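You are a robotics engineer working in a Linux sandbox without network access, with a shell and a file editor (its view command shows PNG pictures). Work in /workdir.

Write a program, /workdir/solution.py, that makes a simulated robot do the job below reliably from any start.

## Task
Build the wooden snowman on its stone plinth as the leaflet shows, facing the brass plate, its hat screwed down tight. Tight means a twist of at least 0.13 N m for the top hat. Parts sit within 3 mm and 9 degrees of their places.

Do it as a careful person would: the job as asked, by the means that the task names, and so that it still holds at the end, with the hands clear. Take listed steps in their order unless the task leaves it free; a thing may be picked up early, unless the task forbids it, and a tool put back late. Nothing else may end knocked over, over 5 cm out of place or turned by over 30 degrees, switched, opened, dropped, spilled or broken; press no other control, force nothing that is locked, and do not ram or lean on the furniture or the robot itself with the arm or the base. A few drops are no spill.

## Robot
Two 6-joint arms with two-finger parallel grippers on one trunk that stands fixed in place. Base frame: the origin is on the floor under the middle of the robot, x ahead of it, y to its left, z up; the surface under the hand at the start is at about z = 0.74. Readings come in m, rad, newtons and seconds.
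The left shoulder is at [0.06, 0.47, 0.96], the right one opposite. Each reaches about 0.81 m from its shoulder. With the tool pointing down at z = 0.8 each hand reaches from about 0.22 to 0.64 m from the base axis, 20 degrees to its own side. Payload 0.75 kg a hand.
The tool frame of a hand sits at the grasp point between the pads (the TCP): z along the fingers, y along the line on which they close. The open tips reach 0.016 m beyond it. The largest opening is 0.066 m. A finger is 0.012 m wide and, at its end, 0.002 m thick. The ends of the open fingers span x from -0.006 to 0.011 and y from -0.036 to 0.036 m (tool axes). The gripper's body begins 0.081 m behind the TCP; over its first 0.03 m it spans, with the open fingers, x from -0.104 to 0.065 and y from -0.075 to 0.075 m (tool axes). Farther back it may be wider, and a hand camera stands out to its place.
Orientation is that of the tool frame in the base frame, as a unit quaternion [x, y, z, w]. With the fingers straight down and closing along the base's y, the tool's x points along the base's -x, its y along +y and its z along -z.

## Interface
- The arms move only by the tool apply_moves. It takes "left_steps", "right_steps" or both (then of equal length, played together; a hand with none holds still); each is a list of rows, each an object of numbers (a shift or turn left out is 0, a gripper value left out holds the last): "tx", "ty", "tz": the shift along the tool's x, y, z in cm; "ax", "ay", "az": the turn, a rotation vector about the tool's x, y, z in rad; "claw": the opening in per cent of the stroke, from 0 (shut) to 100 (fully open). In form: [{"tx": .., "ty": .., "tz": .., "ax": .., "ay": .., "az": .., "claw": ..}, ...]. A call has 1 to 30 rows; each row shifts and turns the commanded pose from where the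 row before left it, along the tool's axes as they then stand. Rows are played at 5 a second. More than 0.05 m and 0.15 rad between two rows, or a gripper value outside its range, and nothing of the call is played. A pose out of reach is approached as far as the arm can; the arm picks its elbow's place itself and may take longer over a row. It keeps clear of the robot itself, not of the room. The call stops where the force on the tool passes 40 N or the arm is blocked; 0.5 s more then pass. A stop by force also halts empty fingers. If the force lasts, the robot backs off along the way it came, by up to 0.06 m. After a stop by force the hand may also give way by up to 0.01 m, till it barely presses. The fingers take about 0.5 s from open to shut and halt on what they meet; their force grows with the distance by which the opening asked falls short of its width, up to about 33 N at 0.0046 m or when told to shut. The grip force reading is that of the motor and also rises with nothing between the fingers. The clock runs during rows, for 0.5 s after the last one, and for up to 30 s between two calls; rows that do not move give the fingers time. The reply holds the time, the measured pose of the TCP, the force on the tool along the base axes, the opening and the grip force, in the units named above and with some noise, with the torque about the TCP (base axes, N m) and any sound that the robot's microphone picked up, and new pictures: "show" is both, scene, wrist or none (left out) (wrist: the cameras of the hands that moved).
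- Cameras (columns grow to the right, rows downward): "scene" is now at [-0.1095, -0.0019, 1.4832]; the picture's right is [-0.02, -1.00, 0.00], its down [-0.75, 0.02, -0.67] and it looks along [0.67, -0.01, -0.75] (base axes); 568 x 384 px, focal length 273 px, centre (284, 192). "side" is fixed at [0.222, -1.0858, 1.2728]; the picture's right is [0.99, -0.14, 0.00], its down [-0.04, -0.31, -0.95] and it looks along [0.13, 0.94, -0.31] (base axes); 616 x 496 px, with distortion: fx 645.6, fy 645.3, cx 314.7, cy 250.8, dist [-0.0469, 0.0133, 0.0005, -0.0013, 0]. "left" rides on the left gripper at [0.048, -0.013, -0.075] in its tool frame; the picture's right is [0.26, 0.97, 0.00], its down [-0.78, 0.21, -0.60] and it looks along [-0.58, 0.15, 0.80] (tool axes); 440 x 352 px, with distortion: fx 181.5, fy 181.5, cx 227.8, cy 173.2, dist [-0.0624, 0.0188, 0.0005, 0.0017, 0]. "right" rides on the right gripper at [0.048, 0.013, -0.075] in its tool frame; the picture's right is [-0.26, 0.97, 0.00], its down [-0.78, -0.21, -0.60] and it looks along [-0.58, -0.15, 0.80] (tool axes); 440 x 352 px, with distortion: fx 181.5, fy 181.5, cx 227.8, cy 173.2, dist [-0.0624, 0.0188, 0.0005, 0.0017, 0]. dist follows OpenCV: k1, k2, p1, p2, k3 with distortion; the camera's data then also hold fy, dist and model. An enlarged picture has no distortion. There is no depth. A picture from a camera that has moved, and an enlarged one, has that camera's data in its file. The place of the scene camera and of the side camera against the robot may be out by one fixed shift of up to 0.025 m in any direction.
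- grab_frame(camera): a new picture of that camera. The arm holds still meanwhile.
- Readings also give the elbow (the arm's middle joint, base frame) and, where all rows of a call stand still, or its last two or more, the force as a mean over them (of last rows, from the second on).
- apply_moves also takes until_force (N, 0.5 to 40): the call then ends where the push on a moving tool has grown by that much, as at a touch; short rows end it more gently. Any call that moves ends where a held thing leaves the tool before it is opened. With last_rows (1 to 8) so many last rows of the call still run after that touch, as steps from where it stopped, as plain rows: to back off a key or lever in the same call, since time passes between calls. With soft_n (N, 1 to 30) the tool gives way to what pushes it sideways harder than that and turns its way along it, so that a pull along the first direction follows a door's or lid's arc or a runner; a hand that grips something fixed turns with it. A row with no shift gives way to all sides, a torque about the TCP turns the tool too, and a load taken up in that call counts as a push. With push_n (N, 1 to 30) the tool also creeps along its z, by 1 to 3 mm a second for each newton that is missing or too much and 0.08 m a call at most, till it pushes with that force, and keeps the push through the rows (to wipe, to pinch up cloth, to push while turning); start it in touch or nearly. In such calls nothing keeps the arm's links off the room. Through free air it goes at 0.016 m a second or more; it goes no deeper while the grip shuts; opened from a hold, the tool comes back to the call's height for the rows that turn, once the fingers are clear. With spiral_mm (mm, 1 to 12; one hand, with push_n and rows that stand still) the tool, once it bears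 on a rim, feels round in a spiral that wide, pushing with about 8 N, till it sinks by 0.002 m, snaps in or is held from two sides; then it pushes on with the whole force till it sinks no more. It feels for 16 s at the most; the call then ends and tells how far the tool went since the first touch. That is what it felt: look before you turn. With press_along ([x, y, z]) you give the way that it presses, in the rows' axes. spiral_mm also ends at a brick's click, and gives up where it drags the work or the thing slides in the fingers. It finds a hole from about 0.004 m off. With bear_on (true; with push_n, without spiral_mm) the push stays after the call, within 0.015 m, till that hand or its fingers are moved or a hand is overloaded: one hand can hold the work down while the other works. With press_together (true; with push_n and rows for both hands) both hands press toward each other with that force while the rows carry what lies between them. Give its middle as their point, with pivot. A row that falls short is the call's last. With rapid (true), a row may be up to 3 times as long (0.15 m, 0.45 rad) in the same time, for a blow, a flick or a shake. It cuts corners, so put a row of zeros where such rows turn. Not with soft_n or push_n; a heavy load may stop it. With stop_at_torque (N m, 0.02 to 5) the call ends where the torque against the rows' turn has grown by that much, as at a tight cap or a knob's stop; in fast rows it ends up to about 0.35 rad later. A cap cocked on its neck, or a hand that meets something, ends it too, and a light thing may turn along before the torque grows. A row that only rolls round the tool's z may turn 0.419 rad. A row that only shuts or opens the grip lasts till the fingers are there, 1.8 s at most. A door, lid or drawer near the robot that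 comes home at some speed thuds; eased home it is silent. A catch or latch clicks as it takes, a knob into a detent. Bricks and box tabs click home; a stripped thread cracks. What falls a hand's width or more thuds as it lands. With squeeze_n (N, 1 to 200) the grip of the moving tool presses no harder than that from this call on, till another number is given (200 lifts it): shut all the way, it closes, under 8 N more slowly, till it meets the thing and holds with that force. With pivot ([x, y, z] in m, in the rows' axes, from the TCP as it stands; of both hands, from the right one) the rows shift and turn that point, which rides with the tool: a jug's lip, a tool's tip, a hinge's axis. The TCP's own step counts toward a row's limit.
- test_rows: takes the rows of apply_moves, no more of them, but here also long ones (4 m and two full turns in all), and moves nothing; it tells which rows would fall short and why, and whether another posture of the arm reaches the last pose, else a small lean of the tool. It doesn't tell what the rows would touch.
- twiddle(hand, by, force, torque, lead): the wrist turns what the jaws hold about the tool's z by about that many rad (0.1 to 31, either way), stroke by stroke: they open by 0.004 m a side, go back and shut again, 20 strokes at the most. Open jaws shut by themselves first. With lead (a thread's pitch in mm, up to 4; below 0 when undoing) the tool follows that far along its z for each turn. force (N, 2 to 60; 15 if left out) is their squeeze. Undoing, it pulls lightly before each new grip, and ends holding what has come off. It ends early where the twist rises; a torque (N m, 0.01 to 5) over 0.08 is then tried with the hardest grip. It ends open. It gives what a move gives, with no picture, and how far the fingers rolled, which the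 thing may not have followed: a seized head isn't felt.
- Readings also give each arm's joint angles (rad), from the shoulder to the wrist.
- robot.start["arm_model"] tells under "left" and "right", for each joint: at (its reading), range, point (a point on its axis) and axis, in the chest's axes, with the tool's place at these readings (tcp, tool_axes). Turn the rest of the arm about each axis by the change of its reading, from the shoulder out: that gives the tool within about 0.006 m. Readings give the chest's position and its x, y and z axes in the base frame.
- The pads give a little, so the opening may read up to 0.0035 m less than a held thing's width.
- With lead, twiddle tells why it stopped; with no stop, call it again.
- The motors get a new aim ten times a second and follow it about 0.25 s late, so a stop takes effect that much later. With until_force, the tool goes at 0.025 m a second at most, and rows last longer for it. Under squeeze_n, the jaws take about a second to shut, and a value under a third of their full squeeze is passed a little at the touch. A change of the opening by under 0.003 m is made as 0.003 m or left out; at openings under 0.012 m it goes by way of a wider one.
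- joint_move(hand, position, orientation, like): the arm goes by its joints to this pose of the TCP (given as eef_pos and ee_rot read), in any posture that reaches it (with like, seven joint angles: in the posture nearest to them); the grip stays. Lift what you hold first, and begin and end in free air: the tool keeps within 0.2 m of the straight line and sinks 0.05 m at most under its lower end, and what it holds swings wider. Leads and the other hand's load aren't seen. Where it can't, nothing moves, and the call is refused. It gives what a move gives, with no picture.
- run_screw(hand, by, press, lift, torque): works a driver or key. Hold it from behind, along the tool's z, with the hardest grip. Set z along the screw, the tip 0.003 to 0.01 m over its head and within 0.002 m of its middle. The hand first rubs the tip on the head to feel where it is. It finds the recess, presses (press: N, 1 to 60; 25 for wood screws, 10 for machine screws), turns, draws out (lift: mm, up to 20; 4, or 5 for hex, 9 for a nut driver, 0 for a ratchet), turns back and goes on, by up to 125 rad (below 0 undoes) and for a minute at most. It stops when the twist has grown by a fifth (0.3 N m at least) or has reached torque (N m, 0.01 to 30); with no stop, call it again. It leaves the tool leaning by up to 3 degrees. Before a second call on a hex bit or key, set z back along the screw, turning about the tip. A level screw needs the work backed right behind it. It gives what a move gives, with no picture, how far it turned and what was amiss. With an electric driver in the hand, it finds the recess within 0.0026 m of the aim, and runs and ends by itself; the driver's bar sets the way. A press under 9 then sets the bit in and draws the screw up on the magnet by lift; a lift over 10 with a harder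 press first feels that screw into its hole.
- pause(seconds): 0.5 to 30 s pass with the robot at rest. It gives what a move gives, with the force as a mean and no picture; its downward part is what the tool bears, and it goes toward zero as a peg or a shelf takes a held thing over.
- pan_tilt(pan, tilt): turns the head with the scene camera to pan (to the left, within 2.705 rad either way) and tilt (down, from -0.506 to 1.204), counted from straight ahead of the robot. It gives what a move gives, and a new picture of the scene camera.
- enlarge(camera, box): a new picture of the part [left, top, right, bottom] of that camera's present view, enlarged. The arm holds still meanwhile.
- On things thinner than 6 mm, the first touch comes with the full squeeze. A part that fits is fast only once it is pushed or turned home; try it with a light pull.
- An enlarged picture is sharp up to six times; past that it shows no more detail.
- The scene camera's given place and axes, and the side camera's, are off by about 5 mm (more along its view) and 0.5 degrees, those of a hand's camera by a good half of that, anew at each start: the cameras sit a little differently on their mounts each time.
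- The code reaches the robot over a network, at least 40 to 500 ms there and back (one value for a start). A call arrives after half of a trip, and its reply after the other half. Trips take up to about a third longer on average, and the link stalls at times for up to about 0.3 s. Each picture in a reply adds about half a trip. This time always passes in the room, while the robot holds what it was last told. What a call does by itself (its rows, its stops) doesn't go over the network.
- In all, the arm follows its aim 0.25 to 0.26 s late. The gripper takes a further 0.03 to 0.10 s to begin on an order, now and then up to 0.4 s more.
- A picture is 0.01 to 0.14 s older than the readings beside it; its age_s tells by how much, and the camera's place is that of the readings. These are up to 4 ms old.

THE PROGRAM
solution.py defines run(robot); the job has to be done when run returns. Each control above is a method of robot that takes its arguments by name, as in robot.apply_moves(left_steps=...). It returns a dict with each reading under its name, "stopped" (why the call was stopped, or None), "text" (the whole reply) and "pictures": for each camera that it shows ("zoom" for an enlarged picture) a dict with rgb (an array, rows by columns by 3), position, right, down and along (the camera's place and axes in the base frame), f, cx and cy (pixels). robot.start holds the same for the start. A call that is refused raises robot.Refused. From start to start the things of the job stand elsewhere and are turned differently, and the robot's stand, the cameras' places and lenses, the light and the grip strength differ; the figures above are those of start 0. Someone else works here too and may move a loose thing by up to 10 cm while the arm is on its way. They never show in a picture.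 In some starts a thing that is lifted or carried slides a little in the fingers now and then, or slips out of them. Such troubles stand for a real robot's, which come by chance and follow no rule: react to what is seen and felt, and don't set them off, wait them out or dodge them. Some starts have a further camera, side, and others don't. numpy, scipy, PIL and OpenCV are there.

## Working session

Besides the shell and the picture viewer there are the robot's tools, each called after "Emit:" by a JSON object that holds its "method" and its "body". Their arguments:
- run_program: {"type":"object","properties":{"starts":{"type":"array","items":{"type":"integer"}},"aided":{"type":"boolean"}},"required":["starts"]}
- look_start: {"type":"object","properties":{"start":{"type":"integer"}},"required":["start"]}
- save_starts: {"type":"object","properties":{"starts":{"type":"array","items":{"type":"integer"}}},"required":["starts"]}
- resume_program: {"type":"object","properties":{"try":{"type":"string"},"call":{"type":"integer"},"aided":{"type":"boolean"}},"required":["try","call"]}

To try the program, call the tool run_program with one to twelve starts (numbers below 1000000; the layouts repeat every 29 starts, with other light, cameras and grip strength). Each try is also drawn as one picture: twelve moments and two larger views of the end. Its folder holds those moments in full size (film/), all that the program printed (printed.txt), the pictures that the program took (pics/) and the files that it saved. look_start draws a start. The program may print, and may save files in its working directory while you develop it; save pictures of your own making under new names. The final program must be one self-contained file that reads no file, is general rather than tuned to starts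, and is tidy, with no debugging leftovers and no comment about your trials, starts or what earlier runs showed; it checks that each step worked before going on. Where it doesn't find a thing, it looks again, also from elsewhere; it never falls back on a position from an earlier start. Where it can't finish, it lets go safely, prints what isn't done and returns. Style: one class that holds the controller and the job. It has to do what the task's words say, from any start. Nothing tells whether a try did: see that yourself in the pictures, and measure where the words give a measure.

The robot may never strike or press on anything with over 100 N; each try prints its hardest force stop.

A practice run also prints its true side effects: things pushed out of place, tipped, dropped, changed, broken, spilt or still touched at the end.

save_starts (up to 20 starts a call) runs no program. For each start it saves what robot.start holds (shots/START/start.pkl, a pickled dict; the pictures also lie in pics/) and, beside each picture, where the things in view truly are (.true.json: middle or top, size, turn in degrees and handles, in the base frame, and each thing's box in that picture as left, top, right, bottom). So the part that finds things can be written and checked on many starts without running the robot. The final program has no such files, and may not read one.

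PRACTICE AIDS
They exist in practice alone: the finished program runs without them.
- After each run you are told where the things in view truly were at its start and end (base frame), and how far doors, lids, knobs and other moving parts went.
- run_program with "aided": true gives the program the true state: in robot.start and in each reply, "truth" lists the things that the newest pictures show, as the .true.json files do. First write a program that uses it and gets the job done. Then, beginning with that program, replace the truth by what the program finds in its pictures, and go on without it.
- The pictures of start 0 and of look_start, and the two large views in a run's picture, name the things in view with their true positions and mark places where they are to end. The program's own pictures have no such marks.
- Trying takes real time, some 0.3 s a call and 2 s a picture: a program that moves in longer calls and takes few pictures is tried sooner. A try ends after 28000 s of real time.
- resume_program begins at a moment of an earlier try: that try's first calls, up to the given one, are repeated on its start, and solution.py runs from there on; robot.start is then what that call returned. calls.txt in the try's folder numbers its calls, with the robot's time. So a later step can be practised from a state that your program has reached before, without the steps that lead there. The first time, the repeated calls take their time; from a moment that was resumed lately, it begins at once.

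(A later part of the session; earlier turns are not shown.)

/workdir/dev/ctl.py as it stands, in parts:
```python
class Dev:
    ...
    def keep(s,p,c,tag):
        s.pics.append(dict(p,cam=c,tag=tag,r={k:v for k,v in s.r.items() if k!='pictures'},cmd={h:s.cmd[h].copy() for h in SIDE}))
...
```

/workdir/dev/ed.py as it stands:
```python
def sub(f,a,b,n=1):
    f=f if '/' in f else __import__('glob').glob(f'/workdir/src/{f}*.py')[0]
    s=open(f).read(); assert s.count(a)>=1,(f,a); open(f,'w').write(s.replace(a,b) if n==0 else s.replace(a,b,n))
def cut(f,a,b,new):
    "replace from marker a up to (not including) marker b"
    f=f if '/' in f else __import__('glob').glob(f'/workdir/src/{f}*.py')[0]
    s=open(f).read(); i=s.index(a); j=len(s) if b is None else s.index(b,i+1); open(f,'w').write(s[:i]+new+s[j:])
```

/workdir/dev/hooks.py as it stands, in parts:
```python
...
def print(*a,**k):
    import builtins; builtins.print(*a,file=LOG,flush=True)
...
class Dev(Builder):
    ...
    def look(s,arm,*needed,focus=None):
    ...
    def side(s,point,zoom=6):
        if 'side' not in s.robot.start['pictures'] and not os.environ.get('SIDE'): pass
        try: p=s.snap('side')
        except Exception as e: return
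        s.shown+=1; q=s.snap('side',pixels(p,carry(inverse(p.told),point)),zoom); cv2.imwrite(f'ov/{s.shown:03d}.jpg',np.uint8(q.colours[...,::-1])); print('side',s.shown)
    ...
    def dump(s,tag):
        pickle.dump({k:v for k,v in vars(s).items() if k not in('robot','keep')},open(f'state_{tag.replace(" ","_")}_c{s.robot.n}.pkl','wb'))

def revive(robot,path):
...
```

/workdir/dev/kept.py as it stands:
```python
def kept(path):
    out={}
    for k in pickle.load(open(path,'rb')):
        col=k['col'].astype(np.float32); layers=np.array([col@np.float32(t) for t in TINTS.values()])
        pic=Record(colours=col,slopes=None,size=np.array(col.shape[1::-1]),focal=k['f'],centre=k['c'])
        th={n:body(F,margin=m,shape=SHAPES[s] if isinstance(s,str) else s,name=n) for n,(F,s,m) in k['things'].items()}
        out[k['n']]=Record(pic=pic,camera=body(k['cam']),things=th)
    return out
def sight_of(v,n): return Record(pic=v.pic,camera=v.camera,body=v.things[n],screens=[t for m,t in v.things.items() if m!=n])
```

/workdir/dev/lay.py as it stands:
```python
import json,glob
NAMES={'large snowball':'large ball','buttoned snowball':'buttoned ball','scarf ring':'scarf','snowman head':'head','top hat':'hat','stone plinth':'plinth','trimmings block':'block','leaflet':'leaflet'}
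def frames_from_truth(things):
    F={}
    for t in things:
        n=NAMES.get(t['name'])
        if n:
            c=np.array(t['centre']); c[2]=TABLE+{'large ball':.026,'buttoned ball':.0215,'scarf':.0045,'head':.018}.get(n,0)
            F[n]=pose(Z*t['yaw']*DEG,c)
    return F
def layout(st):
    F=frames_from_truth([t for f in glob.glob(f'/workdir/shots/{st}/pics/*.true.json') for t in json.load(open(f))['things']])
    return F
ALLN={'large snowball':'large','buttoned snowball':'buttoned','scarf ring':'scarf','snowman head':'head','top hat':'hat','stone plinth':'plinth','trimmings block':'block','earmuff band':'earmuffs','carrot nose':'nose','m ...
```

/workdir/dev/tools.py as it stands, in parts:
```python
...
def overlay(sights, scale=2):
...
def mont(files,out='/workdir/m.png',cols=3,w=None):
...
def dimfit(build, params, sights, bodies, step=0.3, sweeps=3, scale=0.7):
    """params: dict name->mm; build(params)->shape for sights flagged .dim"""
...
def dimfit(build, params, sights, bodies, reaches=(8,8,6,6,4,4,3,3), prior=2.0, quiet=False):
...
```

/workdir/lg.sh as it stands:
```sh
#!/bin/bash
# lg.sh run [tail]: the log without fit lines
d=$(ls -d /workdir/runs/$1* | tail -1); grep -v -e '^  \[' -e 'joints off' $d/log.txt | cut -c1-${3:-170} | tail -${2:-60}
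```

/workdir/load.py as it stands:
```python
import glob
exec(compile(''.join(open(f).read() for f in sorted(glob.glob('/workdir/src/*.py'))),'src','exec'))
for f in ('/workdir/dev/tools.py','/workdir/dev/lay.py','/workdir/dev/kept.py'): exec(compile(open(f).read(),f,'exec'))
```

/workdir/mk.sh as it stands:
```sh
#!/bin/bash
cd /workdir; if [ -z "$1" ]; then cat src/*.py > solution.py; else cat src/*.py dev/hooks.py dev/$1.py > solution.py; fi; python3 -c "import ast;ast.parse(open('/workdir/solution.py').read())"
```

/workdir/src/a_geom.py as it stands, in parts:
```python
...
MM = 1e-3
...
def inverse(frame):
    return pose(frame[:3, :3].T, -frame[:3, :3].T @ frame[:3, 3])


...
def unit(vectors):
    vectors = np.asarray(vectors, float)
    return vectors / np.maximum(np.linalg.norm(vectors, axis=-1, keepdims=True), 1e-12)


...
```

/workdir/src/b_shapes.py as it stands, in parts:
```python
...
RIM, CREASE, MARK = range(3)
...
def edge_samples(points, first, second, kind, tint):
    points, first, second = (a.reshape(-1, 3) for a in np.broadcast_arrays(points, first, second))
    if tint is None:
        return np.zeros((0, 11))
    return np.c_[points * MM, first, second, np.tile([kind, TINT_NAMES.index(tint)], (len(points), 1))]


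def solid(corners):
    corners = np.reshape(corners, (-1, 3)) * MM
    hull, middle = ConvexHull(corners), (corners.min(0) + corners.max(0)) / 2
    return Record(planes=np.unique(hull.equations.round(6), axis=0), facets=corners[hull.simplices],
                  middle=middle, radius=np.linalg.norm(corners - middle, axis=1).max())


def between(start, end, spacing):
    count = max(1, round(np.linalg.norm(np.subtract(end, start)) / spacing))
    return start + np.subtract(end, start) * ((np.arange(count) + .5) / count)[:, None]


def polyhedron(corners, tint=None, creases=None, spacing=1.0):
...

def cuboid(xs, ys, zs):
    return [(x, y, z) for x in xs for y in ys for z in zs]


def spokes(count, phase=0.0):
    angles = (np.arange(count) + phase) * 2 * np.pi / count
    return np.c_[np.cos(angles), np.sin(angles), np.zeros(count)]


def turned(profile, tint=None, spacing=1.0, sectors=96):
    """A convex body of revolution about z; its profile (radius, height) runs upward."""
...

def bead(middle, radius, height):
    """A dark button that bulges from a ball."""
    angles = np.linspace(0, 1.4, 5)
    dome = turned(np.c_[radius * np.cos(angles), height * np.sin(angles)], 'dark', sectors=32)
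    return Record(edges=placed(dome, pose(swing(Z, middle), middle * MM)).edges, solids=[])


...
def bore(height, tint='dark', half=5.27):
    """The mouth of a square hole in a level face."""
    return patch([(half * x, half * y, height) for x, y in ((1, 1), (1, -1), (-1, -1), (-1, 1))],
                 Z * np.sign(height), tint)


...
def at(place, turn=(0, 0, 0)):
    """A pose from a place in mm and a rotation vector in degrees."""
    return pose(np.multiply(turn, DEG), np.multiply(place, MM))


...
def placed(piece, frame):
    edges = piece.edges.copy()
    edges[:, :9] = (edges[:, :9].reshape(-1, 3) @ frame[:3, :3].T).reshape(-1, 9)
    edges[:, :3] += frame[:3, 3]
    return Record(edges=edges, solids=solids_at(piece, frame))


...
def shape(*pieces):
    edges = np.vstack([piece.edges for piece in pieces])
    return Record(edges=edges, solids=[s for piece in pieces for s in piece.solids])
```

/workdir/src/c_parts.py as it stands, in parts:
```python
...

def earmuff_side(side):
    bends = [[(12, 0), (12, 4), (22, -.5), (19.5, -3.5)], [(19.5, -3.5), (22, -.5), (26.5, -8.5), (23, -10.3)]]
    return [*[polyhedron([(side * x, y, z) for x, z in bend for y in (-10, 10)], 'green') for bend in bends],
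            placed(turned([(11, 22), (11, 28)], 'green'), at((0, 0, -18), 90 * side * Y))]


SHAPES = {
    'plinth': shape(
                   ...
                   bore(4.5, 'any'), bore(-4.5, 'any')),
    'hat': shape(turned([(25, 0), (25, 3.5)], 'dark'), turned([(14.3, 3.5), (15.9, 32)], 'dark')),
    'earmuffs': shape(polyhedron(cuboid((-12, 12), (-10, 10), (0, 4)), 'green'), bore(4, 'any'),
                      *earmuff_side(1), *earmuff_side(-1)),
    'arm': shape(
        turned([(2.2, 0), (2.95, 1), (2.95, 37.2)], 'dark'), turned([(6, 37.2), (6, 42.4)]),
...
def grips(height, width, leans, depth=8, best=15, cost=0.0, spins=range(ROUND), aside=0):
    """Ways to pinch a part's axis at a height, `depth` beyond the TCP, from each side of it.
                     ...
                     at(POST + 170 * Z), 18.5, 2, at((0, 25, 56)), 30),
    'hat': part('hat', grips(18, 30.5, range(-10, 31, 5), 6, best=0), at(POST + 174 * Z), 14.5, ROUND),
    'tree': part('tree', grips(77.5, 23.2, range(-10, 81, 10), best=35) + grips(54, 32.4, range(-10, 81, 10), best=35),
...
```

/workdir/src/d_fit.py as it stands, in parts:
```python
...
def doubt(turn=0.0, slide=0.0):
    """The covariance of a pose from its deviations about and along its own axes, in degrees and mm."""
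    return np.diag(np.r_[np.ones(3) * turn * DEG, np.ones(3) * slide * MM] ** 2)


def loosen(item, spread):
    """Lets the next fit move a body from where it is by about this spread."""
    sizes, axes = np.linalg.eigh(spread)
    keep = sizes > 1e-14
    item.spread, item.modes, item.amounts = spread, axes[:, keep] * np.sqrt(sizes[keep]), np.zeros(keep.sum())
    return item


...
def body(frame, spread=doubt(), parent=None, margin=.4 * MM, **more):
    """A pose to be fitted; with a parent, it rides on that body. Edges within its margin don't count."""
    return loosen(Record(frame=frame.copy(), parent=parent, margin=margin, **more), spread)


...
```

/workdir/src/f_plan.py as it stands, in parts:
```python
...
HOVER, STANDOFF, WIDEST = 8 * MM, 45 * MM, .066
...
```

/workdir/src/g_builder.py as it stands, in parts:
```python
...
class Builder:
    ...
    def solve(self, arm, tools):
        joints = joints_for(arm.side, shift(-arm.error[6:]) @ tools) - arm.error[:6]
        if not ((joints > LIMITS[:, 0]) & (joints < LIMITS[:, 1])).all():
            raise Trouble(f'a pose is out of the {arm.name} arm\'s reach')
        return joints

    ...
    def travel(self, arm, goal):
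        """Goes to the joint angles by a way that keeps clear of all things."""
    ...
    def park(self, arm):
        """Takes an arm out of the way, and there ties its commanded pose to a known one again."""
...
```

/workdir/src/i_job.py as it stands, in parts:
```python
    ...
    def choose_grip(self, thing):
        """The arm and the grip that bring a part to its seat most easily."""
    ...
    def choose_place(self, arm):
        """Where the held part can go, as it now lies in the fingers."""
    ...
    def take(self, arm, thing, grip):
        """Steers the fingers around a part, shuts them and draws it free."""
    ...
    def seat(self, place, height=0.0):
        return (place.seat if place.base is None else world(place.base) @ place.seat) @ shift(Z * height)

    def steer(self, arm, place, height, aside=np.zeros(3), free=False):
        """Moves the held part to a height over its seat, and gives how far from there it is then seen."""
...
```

View /workdir/start0/pics/000_scene.png

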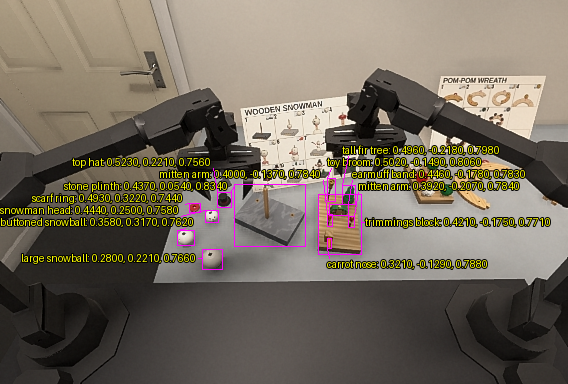

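```bash
cd /workdir; cat dev/tools.py dev/kept.py mont.py; ls runs; ls shots/2 shots/2/pics; cat shots/2/pics/*scene.true.json | head -c 3500
```

```text
import pickle, os, sys, time
np.set_printoptions(precision=4, suppress=True, linewidth=160)
def overlay(sights, scale=2):
    pic=sights[0].pic
    im=cv2.resize(np.clip(pic.colours[...,::-1],0,255).astype(np.uint8),None,fx=scale,fy=scale,interpolation=cv2.INTER_CUBIC)
    for s in sights:
        l=outline(s)
        if not len(l.points): continue
        off,w=nearest_edges(s.pic,l,3)
        for p,o,ww in zip(l.places,off,w):
            col=(0,255,0) if (ww>.3 and abs(o)<.6) else (0,255,255) if (ww>.3 and abs(o)<1.2) else (255,0,255)
            cv2.circle(im,tuple(int(x) for x in np.rint(((p+.5)*scale-.5)*16)),14,col,-1,cv2.LINE_AA,4)
    return im
def mont(files,out='/workdir/m.png',cols=3,w=None):
    ims=[cv2.imread(f) if isinstance(f,str) else f for f in files]
    if w: ims=[cv2.resize(i,(w,int(i.shape[0]*w/i.shape[1])),interpolation=cv2.INTER_AREA) for i in ims]
    H=max(i.shape[0] for i in ims);W=max(i.shape[1] for i in ims)
    rows=(len(ims)+cols-1)//cols
    M=np.zeros((rows*H,cols*W,3),np.uint8)
    for k,i in enumerate(ims):
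        r,c=divmod(k,cols);M[r*H:r*H+i.shape[0],c*W:c*W+i.shape[1]]=i
        cv2.putText(M,files[k].split('/')[-1][:-4] if isinstance(files[k],str) else str(k),(c*W+3,r*H+14),0,0.5,(255,0,255),1)
    cv2.imwrite(out,M)
def undist(p):
    if p.get('dist') is None: return p
    K=np.array([[p['f'],0,p['cx']-.5],[0,p['fy'],p['cy']-.5],[0,0,1]])
    return dict(p,rgb=cv2.undistort(p['rgb'],K,np.array(p['dist'])),dist=None)
def dimfit(build, params, sights, bodies, step=0.3, sweeps=3, scale=0.7):
    """params: dict name->mm; build(params)->shape for sights flagged .dim"""
    def cost(pp):
        sh=build(Record(**pp)); c=0
        for s in sights:
            if not getattr(s,'dim',True): continue
            s.shape=sh; l=outline(s,1.5)
            if len(l.points)<3: continue
            off,w=nearest_edges(s.pic,l,4); k=max(scale,s.pic.focal*0.25e-3/np.linalg.norm(world(s.camera)[:3,3]-world(s.body)[:3,3]))
            c+=np.sum(w*(1-1/(1+(off/k)**2)))/max(np.sum(w),1e-6)
        return c
    for sw in range(sweeps):
        cost(params); refine(sights,bodies,(4,2,2))
        for k in params:
            ds=np.arange(-3,4)*step*(1 if sw<sweeps-1 else .5)
            cs=np.array([cost(dict(params,**{k:params[k]+d})) for d in ds]); i=int(cs.argmin()); d=ds[i]
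            if 0<i<6: d+= (ds[1]-ds[0])*.5*(cs[i-1]-cs[i+1])/max(cs[i-1]+cs[i+1]-2*cs[i],1e-9)
            params[k]=round(float(params[k]+d),2)
        print(round(cost(params),3),params)
    return params
def fingers0(w):
    P=[(x,y,z) for x,y0,y1,z in [(-6,0,2,16),(6,0,2,16),(-22,4,22,-36),(22,4,22,-36),(30,5,27,-45),(30,5,27,-55),(-27,5,27,-57),(-20,6,27,-80),(20,6,27,-80)] for y in (y0,y1)]
    return shape(*[polyhedron((np.array(P)+[0,w*500,0])*[1,s,1]) for s in (1,-1)])
def readpose(r,h): return pose(Rotation.from_quat(r[h+'_ee_rot']).as_matrix(),r[h+'_eef_pos'])
def dimfit(build, params, sights, bodies, reaches=(8,8,6,6,4,4,3,3), prior=2.0, quiet=False):
    from scipy.spatial import cKDTree
    keys=list(params); p0=np.array([params[k] for k in keys],float); p=p0+1e-3*np.arange(len(keys))/len(keys)
    mk=lambda v: build(Record(**dict(zip(keys,v))))
    for reach in reaches:
        sh=mk(p); alt=[]
        for i in range(len(keys)):
            q=p.copy(); q[i]+=1e-4; alt.append(mk(q))
        A=[];b=[];W=[];S=[]; trees={}
        for s in sights:
            dim=getattr(s,'dim',True); nm=getattr(s,'name',None)
            pick=lambda x:(x[nm] if isinstance(x,dict) else x)
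            if dim: s.body.shape=pick(sh)
            l=outline(s,3)
            if len(l.points)<3: continue
            off,w=nearest_edges(s.pic,l,reach); J=(l.normals[:,None]@pixel_rates(s,l,bodies))[:,0]; D=np.zeros((len(off),len(keys)))
            rel=inverse(world(s.camera))@world(s.body)
            if dim:
              for i,a in enumerate(alt):
                E=pick(a).edges[:,:3]
                if (nm,i) not in trees: trees[nm,i]=cKDTree(E)
                d,j=trees[nm,i].query(l.points); D[:,i]=np.where(d<1e-6,((pixels(s.pic,carry(rel,E[j]))-l.places)*l.normals).sum(1)/1e-4,0)
            k=max(1,s.pic.focal*0.25e-3/np.linalg.norm(rel[:3,3]))
            A.append(np.c_[J,D*prior]/k);b.append(off/k);W.append(w)
        A=np.vstack(A);b=np.concatenate(b);W=np.concatenate(W); x0=np.concatenate([i.amounts for i in bodies]+[(p-p0)/prior]); st=np.zeros(len(x0))
        for sc in np.geomspace(reach,max(.6,reach/4),6):
            t=W/(1+((b-A@st)/sc)**2)**2; I=A.T@(A*t[:,None])+np.eye(len(x0)); st=np.linalg.solve(I,A.T@(t*b)-x0)
        nudge(bodies,st[:-len(keys)]); p=p+st[-len(keys):]*prior
    sd=np.sqrt(np.diag(np.linalg.inv(I)))[-len(keys):]*prior
    print(' '.join(f'{k}={v:.2f}({e:.2f})' for k,v,e in zip(keys,p,sd)))
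    return dict(zip(keys,p))
def kept(path):
    out={}
    for k in pickle.load(open(path,'rb')):
        col=k['col'].astype(np.float32); layers=np.array([col@np.float32(t) for t in TINTS.values()])
        pic=Record(colours=col,slopes=None,size=np.array(col.shape[1::-1]),focal=k['f'],centre=k['c'])
        th={n:body(F,margin=m,shape=SHAPES[s] if isinstance(s,str) else s,name=n) for n,(F,s,m) in k['things'].items()}
        out[k['n']]=Record(pic=pic,camera=body(k['cam']),things=th)
    return out
def sight_of(v,n): return Record(pic=v.pic,camera=v.camera,body=v.things[n],screens=[t for m,t in v.things.items() if m!=n])
import sys,cv2,numpy as np
def mont(files,out,cols=3,w=None):
    ims=[cv2.imread(f) if isinstance(f,str) else f for f in files]
    if w: ims=[cv2.resize(i,(w,int(i.shape[0]*w/i.shape[1])),interpolation=cv2.INTER_AREA) for i in ims]
    H=max(i.shape[0] for i in ims);W=max(i.shape[1] for i in ims)
    rows=(len(ims)+cols-1)//cols
    M=np.zeros((rows*H,cols*W,3),np.uint8)
    for k,i in enumerate(ims):
        r,c=divmod(k,cols);M[r*H:r*H+i.shape[0],c*W:c*W+i.shape[1]]=i
        if isinstance(files[k],str): cv2.putText(M,files[k].split('/')[-1][:-4],(c*W+3,r*H+14),0,0.5,(255,0,255),1)
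    cv2.imwrite(out,M)
if __name__=='__main__':
    a=sys.argv[1:]
    cols=int(a[0]); w=int(a[1]) or None
    mont(a[2:],'/workdir/m.png',cols,w)
002_start0
003_start0
004_start2
005_start2
006_start2
007_start0
008_start0
009_start2
010_start2
011_start2
012_start2
013_start2
014_start2
015_start2
016_start2
017_start2
018_start2
019_start2
020_start2
021_start3
021_start5
022_start3
023_start3
023_start5
024_start2
025_start2
026_start2
shots/2:
pics
start.pkl

shots/2/pics:
000_left.json
000_left.png
000_left.true.json
000_right.json
000_right.png
000_right.true.json
000_scene.json
000_scene.png
000_scene.true.json
000_side.json
000_side.png
000_side.true.json
{"time_s": 0.0, "things": [{"name": "stone plinth", "centre": [0.405, 0.121, 0.834], "size": [0.2, 0.13, 0.189], "yaw": -94.0, "tilt": 0, "foot_top_z": [0.74, 0.929], "box": [266, 146, 332, 210]}, {"name": "large snowball", "centre": [0.275, 0.191, 0.766], "size": [0.058, 0.058, 0.052], "yaw": -101.0, "tilt": 0, "foot_top_z": [0.74, 0.792], "box": [260, 200, 278, 218]}, {"name": "buttoned snowball", "centre": [0.369, 0.37, 0.762], "size": [0.049, 0.049, 0.043], "yaw": 13.0, "tilt": 0, "foot_top_z": [0.74, 0.783], "box": [222, 170, 236, 183]}, {"name": "snowman head", "centre": [0.474, 0.282, 0.758], "size": [0.042, 0.042, 0.036], "yaw": 48.0, "tilt": 0, "foot_top_z": [0.74, 0.776], "box": [256, 155, 268, 166]}, {"name": "scarf ring", "centre": [0.372, 0.294, 0.744], "size": [0.038, 0.038, 0.009], "yaw": -160.0, "tilt": 0, "foot_top_z": [0.74, 0.749], "box": [245, 178, 255, 188]}, {"name": "earmuff band", "centre": [0.362, -0.137, 0.783], "size": [0.059, 0.022, 0.033], "yaw": -95.0, "tilt": 0, "foot_top_z": [0.767, 0.8], "box": [365, 201, 386, 215]}, {"name": "carrot nose", "centre": [0.235, -0.092, 0.788], "size":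 [0.013, 0.013, 0.042], "yaw": -95.0, "tilt": 88, "foot_top_z": [0.781, 0.795], "box": [355, 235, 360, 246]}, {"name": "mitten arm", "centre": [0.314, -0.098, 0.784], "size": [0.014, 0.014, 0.064], "yaw": -95.0, "tilt": 0, "foot_top_z": [0.752, 0.816], "box": [360, 211, 367, 222]}, {"name": "mitten arm", "centre": [0.308, -0.168, 0.784], "size": [0.014, 0.014, 0.064], "yaw": -95.0, "tilt": 0, "foot_top_z": [0.752, 0.816], "box": [382, 218, 391, 229]}, {"name": "toy broom", "centre": [0.416, -0.108, 0.806], "size": [0.021, 0.021, 0.12], "yaw": -95.0, "tilt": 2, "foot_top_z": [0.746, 0.867], "box": [366, 174, 379, 196]}, {"name": "tall fir tree", "centre": [0.413, -0.177, 0.798], "size": [0.042, 0.042, 0.099], "yaw": -95.0, "tilt": 0, "foot_top_z": [0.749, 0.848], "box": [382, 185, 399, 204]}, {"name": "top hat", "centre": [0.54, 0.183, 0.756], "size": [0.05, 0.05, 0.032], "yaw": -75.0, "tilt": 0, "foot_top_z": [0.74, 0.772], "box": [286, 148, 298, 162]}, {"name": "trimmings block", "centre": [0.336, -0.135, 0.771], "size": [0.13, 0.22, 0.062], "yaw": -95.0, "tilt": 0, "foot_top_z": [0.74, 0.802], "box": [344, 186, 397, 258]}, {"name": "leaflet", "centre": [0.707, 0.136, 0.873], "size": [0.42, 0.193, 0.265], "yaw": -92.0, "tilt": 0, "foot_top_z": [0.74, 1.005], "box": [258, 57, 385, 157]}]}
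```

```bash
cd /workdir; cat > /tmp/e.py <<'EOF'
exec(open('/workdir/dev/ed.py').read())
cut('c_','    bends = ','SHAPES = {','''    bends = [[(12.3, 0), (12.3, 4), (21, -.2), (18.5, -3.2)], [(18.5, -3.2), (21, -.2), (25.9, -8), (22.4, -9.8)]]
    return [*[polyhedron([(side * x, y, z) for x, z in bend for y in (-10, 10)], 'green') for bend in bends],
            placed(turned([(11, 21.9), (11, 27.4), (9, 29.5)], 'green'), at((0, 0, -18.1), 90 * side * Y))]


''')
sub('c_',"cuboid((-12, 12), (-10, 10), (0, 4))","cuboid((-12.3, 12.3), (-10, 10), (0, 4))")
sub('c_',"grips(18, 30.5, range(-10, 31, 5), 6, best=0)","grips(18, 30.5, range(-10, 31, 5), 6, best=0, aside=-3)")
EOF
python3 /tmp/e.py; ls runs/026_start2/*.pkl; tail -3 runs/026_start2/calls.txt
cat > dev/e6.py <<'EOF'
def run(robot):
    b=revive(robot,glob.glob('/workdir/runs/026_start2/state_earmuffs*')[0]); b.keep=[]
    try:
        thing=b.things['hat']; arm,grip=b.choose_grip(thing)
        for o in b.arms:
            if o is not arm: b.park(o)
        b.take(arm,thing,grip)
        place=b.choose_place(arm)
        b.travel(arm, b.solve(arm, b.seat(place, place.entry + 2 * HOVER) @ inverse(thing.frame)))
        b.look(arm,thing)
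        for h in (8,4,3,2): b.steer(arm,place,place.entry+h*MM,free=True)
        b.side(b.seat(place)[:3,3])
        b.place=place; b.dump('hatover')
        for h in (-2,-5,-8,-11):
            b.steer(arm,place,place.entry+h*MM); b.side(b.seat(place)[:3,3])
        b.dump('haton')
    except Exception: print(traceback.format_exc())
    pickle.dump(b.keep,open('keep.pkl','wb'))
EOF
sed -i '1s/^import pickle/import glob, pickle/' dev/hooks.py; ./mk.sh e6
```

```text
runs/026_start2/keep.pkl
runs/026_start2/state_earmuffs_c453.pkl
runs/026_start2/state_left_arm_c316.pkl
runs/026_start2/state_right_arm_c376.pkl
451 541.3 s apply_moves
452 541.4 s enlarge
453 541.7 s enlarge
```

Emit:
{"method": "resume_program", "body": {"try": "026_start2", "call": 453, "aided": true}}

```text
start 2: the program ran to its end; ended at 591 s after 53 calls; force stops 0; side effects: snow hat is still touched; picture: runs/027_start2/film.png
truly, at the start (base frame, m): stone plinth middle [0.405, 0.121, 0.834], turned -94.0 degrees; large snowball middle [0.275, 0.191, 0.766], turned -101.0 degrees; buttoned snowball middle [0.369, 0.37, 0.762], turned 13.0 degrees; snowman head middle [0.474, 0.282, 0.758], turned 48.0 degrees; scarf ring middle [0.372, 0.294, 0.744], turned -160.0 degrees; earmuff band middle [0.362, -0.137, 0.783], turned -95.0 degrees; carrot nose middle [0.235, -0.092, 0.788], turned -95.0 degrees; mitten arm middle [0.314, -0.098, 0.784], turned -95.0 degrees; mitten arm middle [0.308, -0.168, 0.784], turned -95.0 degrees; toy broom middle [0.416, -0.108, 0.806], turned -95.0 degrees; tall fir tree middle [0.413, -0.177, 0.798], turned -95.0 degrees; top hat middle [0.54, 0.183, 0.756], turned -75.0 degrees; trimmings block middle [0.336, -0.135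, 0.771], turned -95.0 degrees; leaflet middle [0.707, 0.136, 0.873], turned -92.0 degrees
truly, at the end (base frame, m): stone plinth middle [0.405, 0.121, 0.834], turned -94.0 degrees; large snowball middle [0.419, 0.12, 0.798], turned -94.0 degrees; buttoned snowball middle [0.42, 0.12, 0.845], turned -94.0 degrees; snowman head middle [0.419, 0.12, 0.894], turned -94.0 degrees; scarf ring middle [0.419, 0.12, 0.871], turned -4.0 degrees; earmuff band middle [0.419, 0.12, 0.9], turned -94.0 degrees; carrot nose middle [0.388, 0.122, 0.899], turned -123.0 degrees; mitten arm middle [0.422, 0.159, 0.866], turned -95.0 degrees; mitten arm middle [0.417, 0.082, 0.866], turned -90.0 degrees; toy broom middle [0.415, -0.107, 0.806], turned -95.0 degrees; tall fir tree middle [0.412, -0.176, 0.798], turned -95.0 degrees; top hat middle [0.419, 0.121, 0.937], turned -94.0 degrees; leaflet middle [0.707, 0.136, 0.873], turned -92.0 degrees; trimmings block middle [0.335, -0.135, 0.771], turned -95.0 degrees; big white pom-pom middle [0.53, -0.457, 0.778], turned -90.0 degrees; big green pom-pom middle [0.53, -0.523, 0.778], turned -90.0 degrees
```

```bash
cd /workdir; ./lg.sh 027 40; ls runs/027_start2/ov | tail -30 | tr '\n' ' '; grep -e '^  \[' runs/027_start2/log.txt | tail -8
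```

```text
PLAN hat 0.23054872152514755 left 14.999999999999996 0.0305
      true hat spin err -0 tilt 0 vs 0
      true hat spin err 0 tilt 0 vs 0
      true hat spin err 0 tilt 0 vs 0
take off [-0.1  -0.3   0.02] [ 0.56 -0.38 -0.18]
width 0.0286 0.0305
      true hat spin err -0 tilt 0 vs 0
in hand [ 0.03 -0.25  0.01  1.19  0.39  0.01] 0.0286
      true hat spin err -1 tilt 0 vs 1
      true hat spin err -0 tilt 1 vs 0
steer 22.5 [ 0.05  0.22  0.07 -0.04  1.1  21.73] [0. 0.] -93.8
      true hat spin err -0 tilt 0 vs 0
steer 18.5 [ 0.14  0.1   0.1   0.06  0.79 18.72] [0. 0.] -93.7
      true hat spin err -0 tilt 0 vs 0
steer 17.5 [-0.13 -0.05  0.03  0.77 -0.48 17.53] [0. 0.] -93.7
      true hat spin err -1 tilt 0 vs 0
steer 16.5 [-0.01  0.17 -0.17 -0.61  0.45 17.2 ] [0. 0.] -93.6
side 270
      true hat spin err -0 tilt 0 vs 0
steer 12.5 [-0.1   0.12  0.03  0.15  0.41 12.32] [0. 0.] -93.6
side 273
      true hat spin err -0 tilt 0 vs 0
steer 9.5 [-0.17  0.02 -0.09  0.27 -0.39  9.31] [0. 0.] -93.7
side 276
      true hat spin err -0 tilt 0 vs 9
steer 6.5 [-2.43  8.43  0.04 -0.41  0.11  5.95] [0. 0.] -93.7
side 280
      true hat spin err -0 tilt 0 vs 0
steer 3.5 [ 0.1   0.25 -0.04 -0.04  0.01  4.98] [0. 0.] -93.7
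side 284
255.jpg 256.jpg 257.jpg 258.jpg 259.jpg 260.jpg 261.jpg 262.jpg 263.jpg 264.jpg 265.jpg 266.jpg 267.jpg 268.jpg 269.jpg 270.jpg 271.jpg 272.jpg 273.jpg 274.jpg 275.jpg 276.jpg 277.jpg 278.jpg 279.jpg 280.jpg 281.jpg 282.jpg 283.jpg 284.jpg   [274 c494] plinth:56/0.88 block:67/1.00 largeb:26/0.96 button:36/0.72 head:11/1.00 nose:39/1.00 righta:39/1.00 earmuf:52/0.44 hat:81/0.49 [ 0.01  0.02 -0.01  0.25 -0.02  0.36]
  [275 c494] plinth:28/0.96 button:27/0.89 head:32/1.00 nose:67/0.93 earmuf:99/0.41 hat:113/0.36 [ 0.01  0.02 -0.01  0.25 -0.02  0.36]
  [277 c499] plinth:63/0.84 block:65/1.00 largeb:28/1.00 button:27/0.74 scarf:11/0.64 head:11/1.00 nose:39/1.00 righta:40/1.00 earmuf:47/0.49 hat:81/0.49 [-0.02 -0.03 -0.01 -0.28  0.07 -0.23]
  [278 c499] plinth:61/0.82 block:63/1.00 largeb:28/1.00 button:27/0.70 scarf:11/0.64 head:13/0.92 nose:39/1.00 righta:38/1.00 earmuf:52/0.46 hat:72/0.61 [-0.02 -0.03 -0.01 -0.28  0.07 -0.23]
  [279 c499] plinth:34/0.97 button:27/0.85 scarf:20/0.75 head:30/0.87 nose:69/0.86 earmuf:102/0.51 hat:97/0.52 [-0.02 -0.03 -0.01 -0.28  0.07 -0.23]
  [281 c504] plinth:51/0.78 block:109/0.94 largeb:19/1.00 button:46/0.76 scarf:11/0.82 head:15/0.93 nose:46/0.98 righta:34/0.91 earmuf:57/0.60 hat:73/0.47 [ 0.01 -0.01 -0.01  0.05 -0.02 -0.01]
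  [282 c504] plinth:49/0.78 block:109/0.94 largeb:19/1.00 button:42/0.76 scarf:12/0.83 head:15/0.93 nose:45/1.00 righta:32/0.94 earmuf:53/0.60 hat:79/0.57 [ 0.01 -0.01 -0.01  0.05 -0.02 -0.01]
  [283 c504] block:35/1.00 head:35/0.91 nose:67/0.85 earmuf:95/0.62 hat:111/0.38 [ 0.01 -0.01 -0.01  0.05 -0.02 -0.01]
```

```bash
cd /workdir/runs/027_start2/ov; python3 /workdir/mont.py 3 620 258.jpg 268.jpg 269.jpg 270.jpg 283.jpg 284.jpg
```

```text
(no output)
```

View /workdir/m.png

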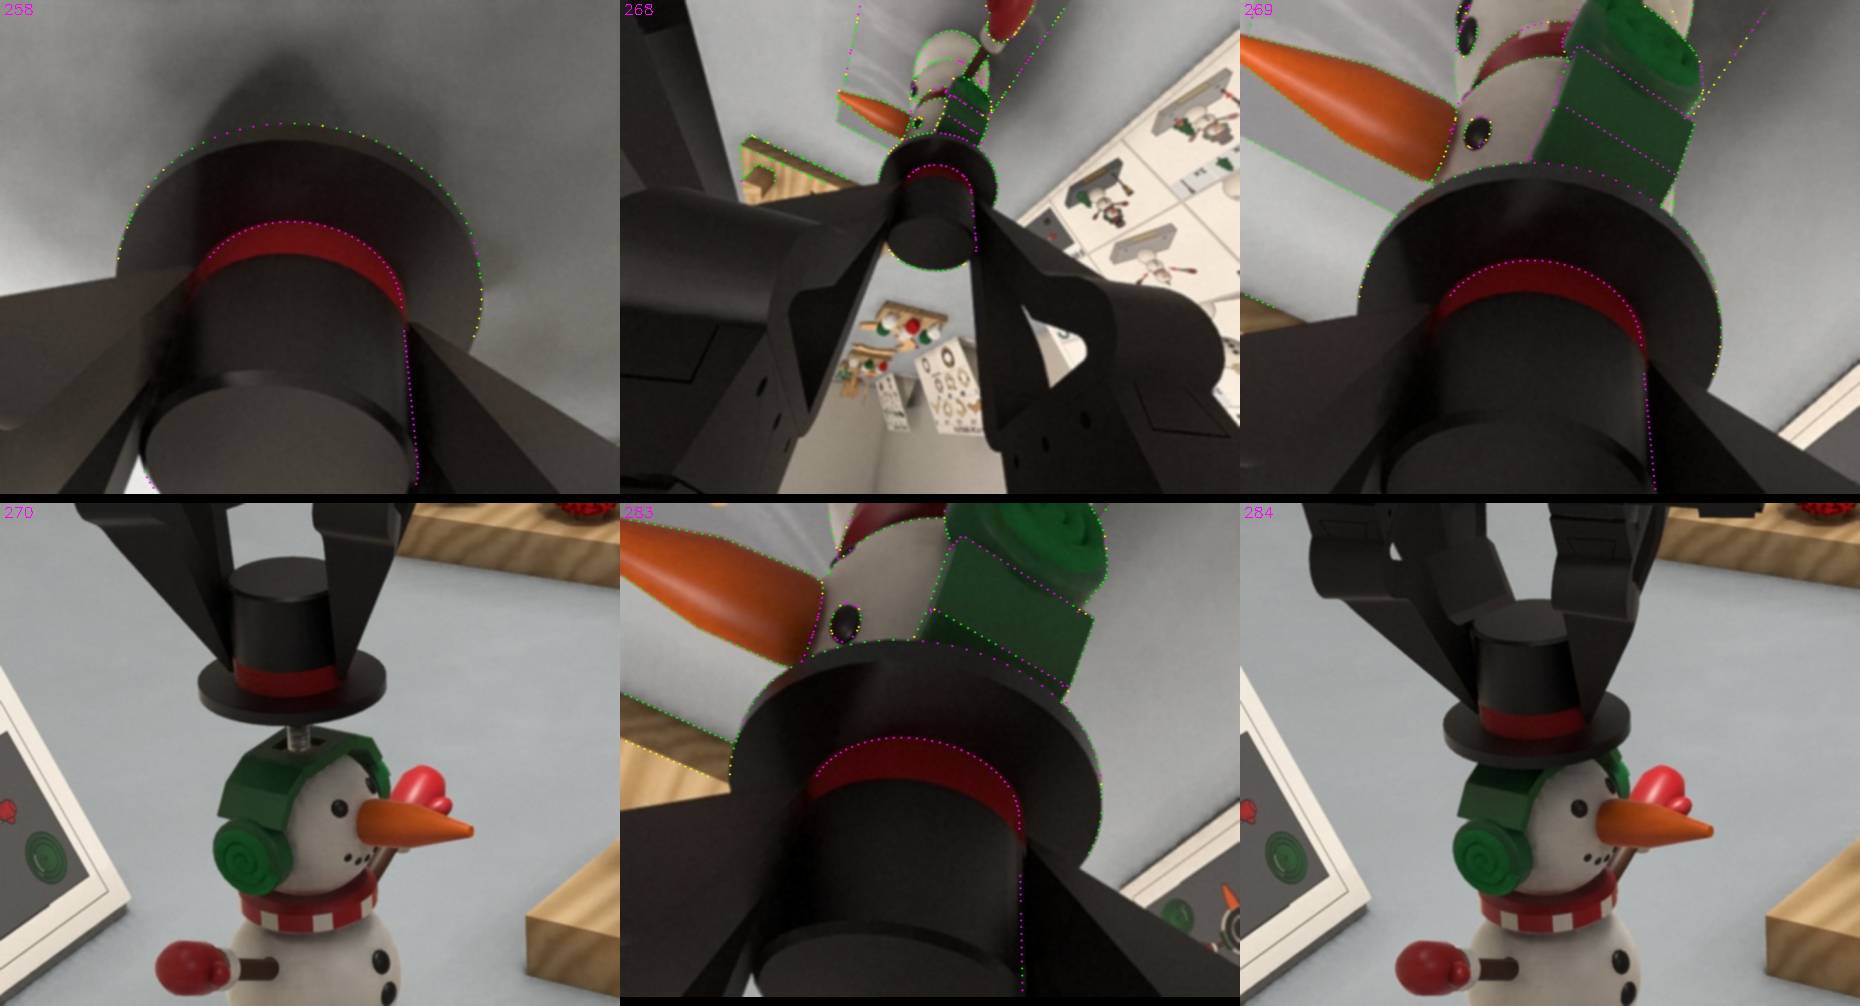

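```bash
cd /workdir; cat > /tmp/e.py <<'EOF'
exec(open('/workdir/dev/ed.py').read())
cut('b_','def cuboid(','def cuboid(','') if 0 else None
sub('b_','def cuboid(','''def arch(outer, inner, half, tint):
    """A strip so wide to either side of y = 0, between two lines of (x, z) corners that run toward +x."""
    corners = np.array([(x, 0, z) for x, z in [*outer, *inner[::-1]]], float)
    normals, rows = unit(np.cross(np.roll(corners, -1, axis=0) - corners, Y)), []
    for start, end, before, normal in zip(corners, np.roll(corners, -1, axis=0), np.roll(normals, 1, axis=0), normals):
        rows.append(edge_samples(between(start - half * Y, start + half * Y, 1), before, normal, RIM, tint))
        rows += [edge_samples(between(start, end, 1) + half * side, normal, side, RIM, tint) for side in (Y, -Y)]
    return Record(edges=np.vstack(rows), solids=[
        solid([(x, y, z) for x, z in [*outer[i:i + 2], *inner[i:i + 2]] for y in (-half, half)])
        for i in range(len(outer) - 1)])


def cuboid(''')
sub('b_','def bead(','''def ribbon(radius, low, high, tint):
    """A coloured band around an upright cylinder."""
    return Record(solids=[], edges=np.vstack([
        edge_samples(radius * spokes(96) + height * Z, spokes(96), outward, MARK, tint)
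        for height, outward in ((low, -Z), (high, Z))]))


def bead(''')
cut('c_','def earmuff_side','SHAPES = {','''def mirrored(corners):
    return [(-x, z) for x, z in corners[::-1]] + corners


''')
cut('c_',"    'hat': shape","    'arm': shape","""    'hat': shape(turned([(25, 0), (25, 3.5)], 'dark'), turned([(14.3, 3.5), (14.7, 10.5)]),
                 turned([(14.7, 10.5), (15.9, 32)], 'dark'), ribbon(14.7, 3.5, 10.5, 'red')),
    'earmuffs': shape(
        arch(mirrored([(12.3, 4), (21, -.2), (25.9, -8)]), mirrored([(12.3, 0), (18.5, -3.2), (22.4, -9.8)]), 10, 'green'),
        *[placed(turned([(11, 21.9), (11, 27.4), (9, 29.5)], 'green'), at((0, 0, -18.1), 90 * side * Y)) for side in (1, -1)],
        bore(4, 'any')),
""")
EOF
python3 /tmp/e.py; ls runs/027_start2/*.pkl; cat t15.py
```

```text
runs/027_start2/keep.pkl
runs/027_start2/state_haton_c506.pkl
runs/027_start2/state_hatover_c486.pkl
exec(open('/workdir/load.py').read())
V=kept(glob.glob('runs/026*/keep.pkl')[0])
def muffs(p):
    def side(s):
        bends = [[(p.x0, 0), (p.x0+.01, 4), (p.x1, p.z1), (p.x1-2.5, p.z1-3)], [(p.x1-2.5, p.z1-3), (p.x1, p.z1), (p.x2, p.z2), (p.x2-3.5, p.z2-1.8)]]
        return [*[polyhedron([(s * x, y, z) for x, z in bend for y in (-10, 10)], 'green') for bend in bends],
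            placed(turned([(p.r, p.c0), (p.r, p.c0+p.c1),(9,29.5)], 'green'), at((0, 0, p.cz), 90 * s * Y))]
    return shape(polyhedron(cuboid((-p.x0, p.x0), (-10, 10), (0, 4)), 'green'), bore(4, 'any'),*side(1),*side(-1))
S=[sight_of(V[n],'earmuffs') for n in (204,206,208,228,232,236,238,244,250,136,140,169,173,167)]
B=[loosen(s.body,doubt(.7,.5)) for i,s in enumerate(S)]
p=dimfit(muffs,dict(x0=12,x1=22,z1=-.5,x2=26.5,z2=-8.5,r=11,c0=22,c1=4,cz=-18),S,B,(10,10,8,6,4,3,3)); 
for s in S: s.body.shape=muffs(Record(**p))
ims=[overlay([S[i]],2)[100:600,150:750] for i in (1,3,5,7,8,9,11,12,13)]
mont(ims,cols=3)
```

```bash
cd /workdir; cat > t16.py <<'EOF'
exec(open('/workdir/load.py').read())
V=kept(glob.glob('runs/027*/keep.pkl')[0])
print(list(V))
def hat(p):
    return shape(turned([(p.R, 0), (p.R, p.t)], 'dark'), turned([(p.r0, p.t), (p.r1, p.b)]),
                 turned([(p.r1, p.b), (p.r2, p.h-p.c),(p.r2-p.c,p.h)], 'dark'), ribbon(p.rb, p.t, p.b, 'red'))
ns=[n for n in V if 'hat' in V[n].things]
S=[sight_of(V[n],'hat') for n in ns if n not in (277,278,279)]
B=[loosen(s.body,doubt(.5,.5)) for i,s in enumerate(S)]
p=dimfit(hat,dict(R=25,t=3.5,r0=14.3,r1=14.7,b=10.5,r2=15.9,h=32,c=1,rb=14.7),S,B,(16,12,10,8,6,4,3,3)); 
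for s in S: s.body.shape=hat(Record(**p))
ims=[overlay([S[i]],1.4) for i in (0,1,2,3,5,7,11,15,len(S)-1)]
mont(ims,cols=3)
EOF
python3 t16.py
```

```text
[251, 252, 253, 254, 255, 256, 257, 258, 259, 260, 261, 262, 263, 264, 265, 266, 267, 268, 269, 271, 272, 274, 275, 277, 278, 279, 281, 282, 283]
R=24.98(0.03) t=4.20(0.11) r0=14.30(2.00) r1=15.04(0.05) b=10.87(0.10) r2=15.98(0.04) h=32.57(0.22) c=1.17(0.24) rb=14.98(0.05)
```

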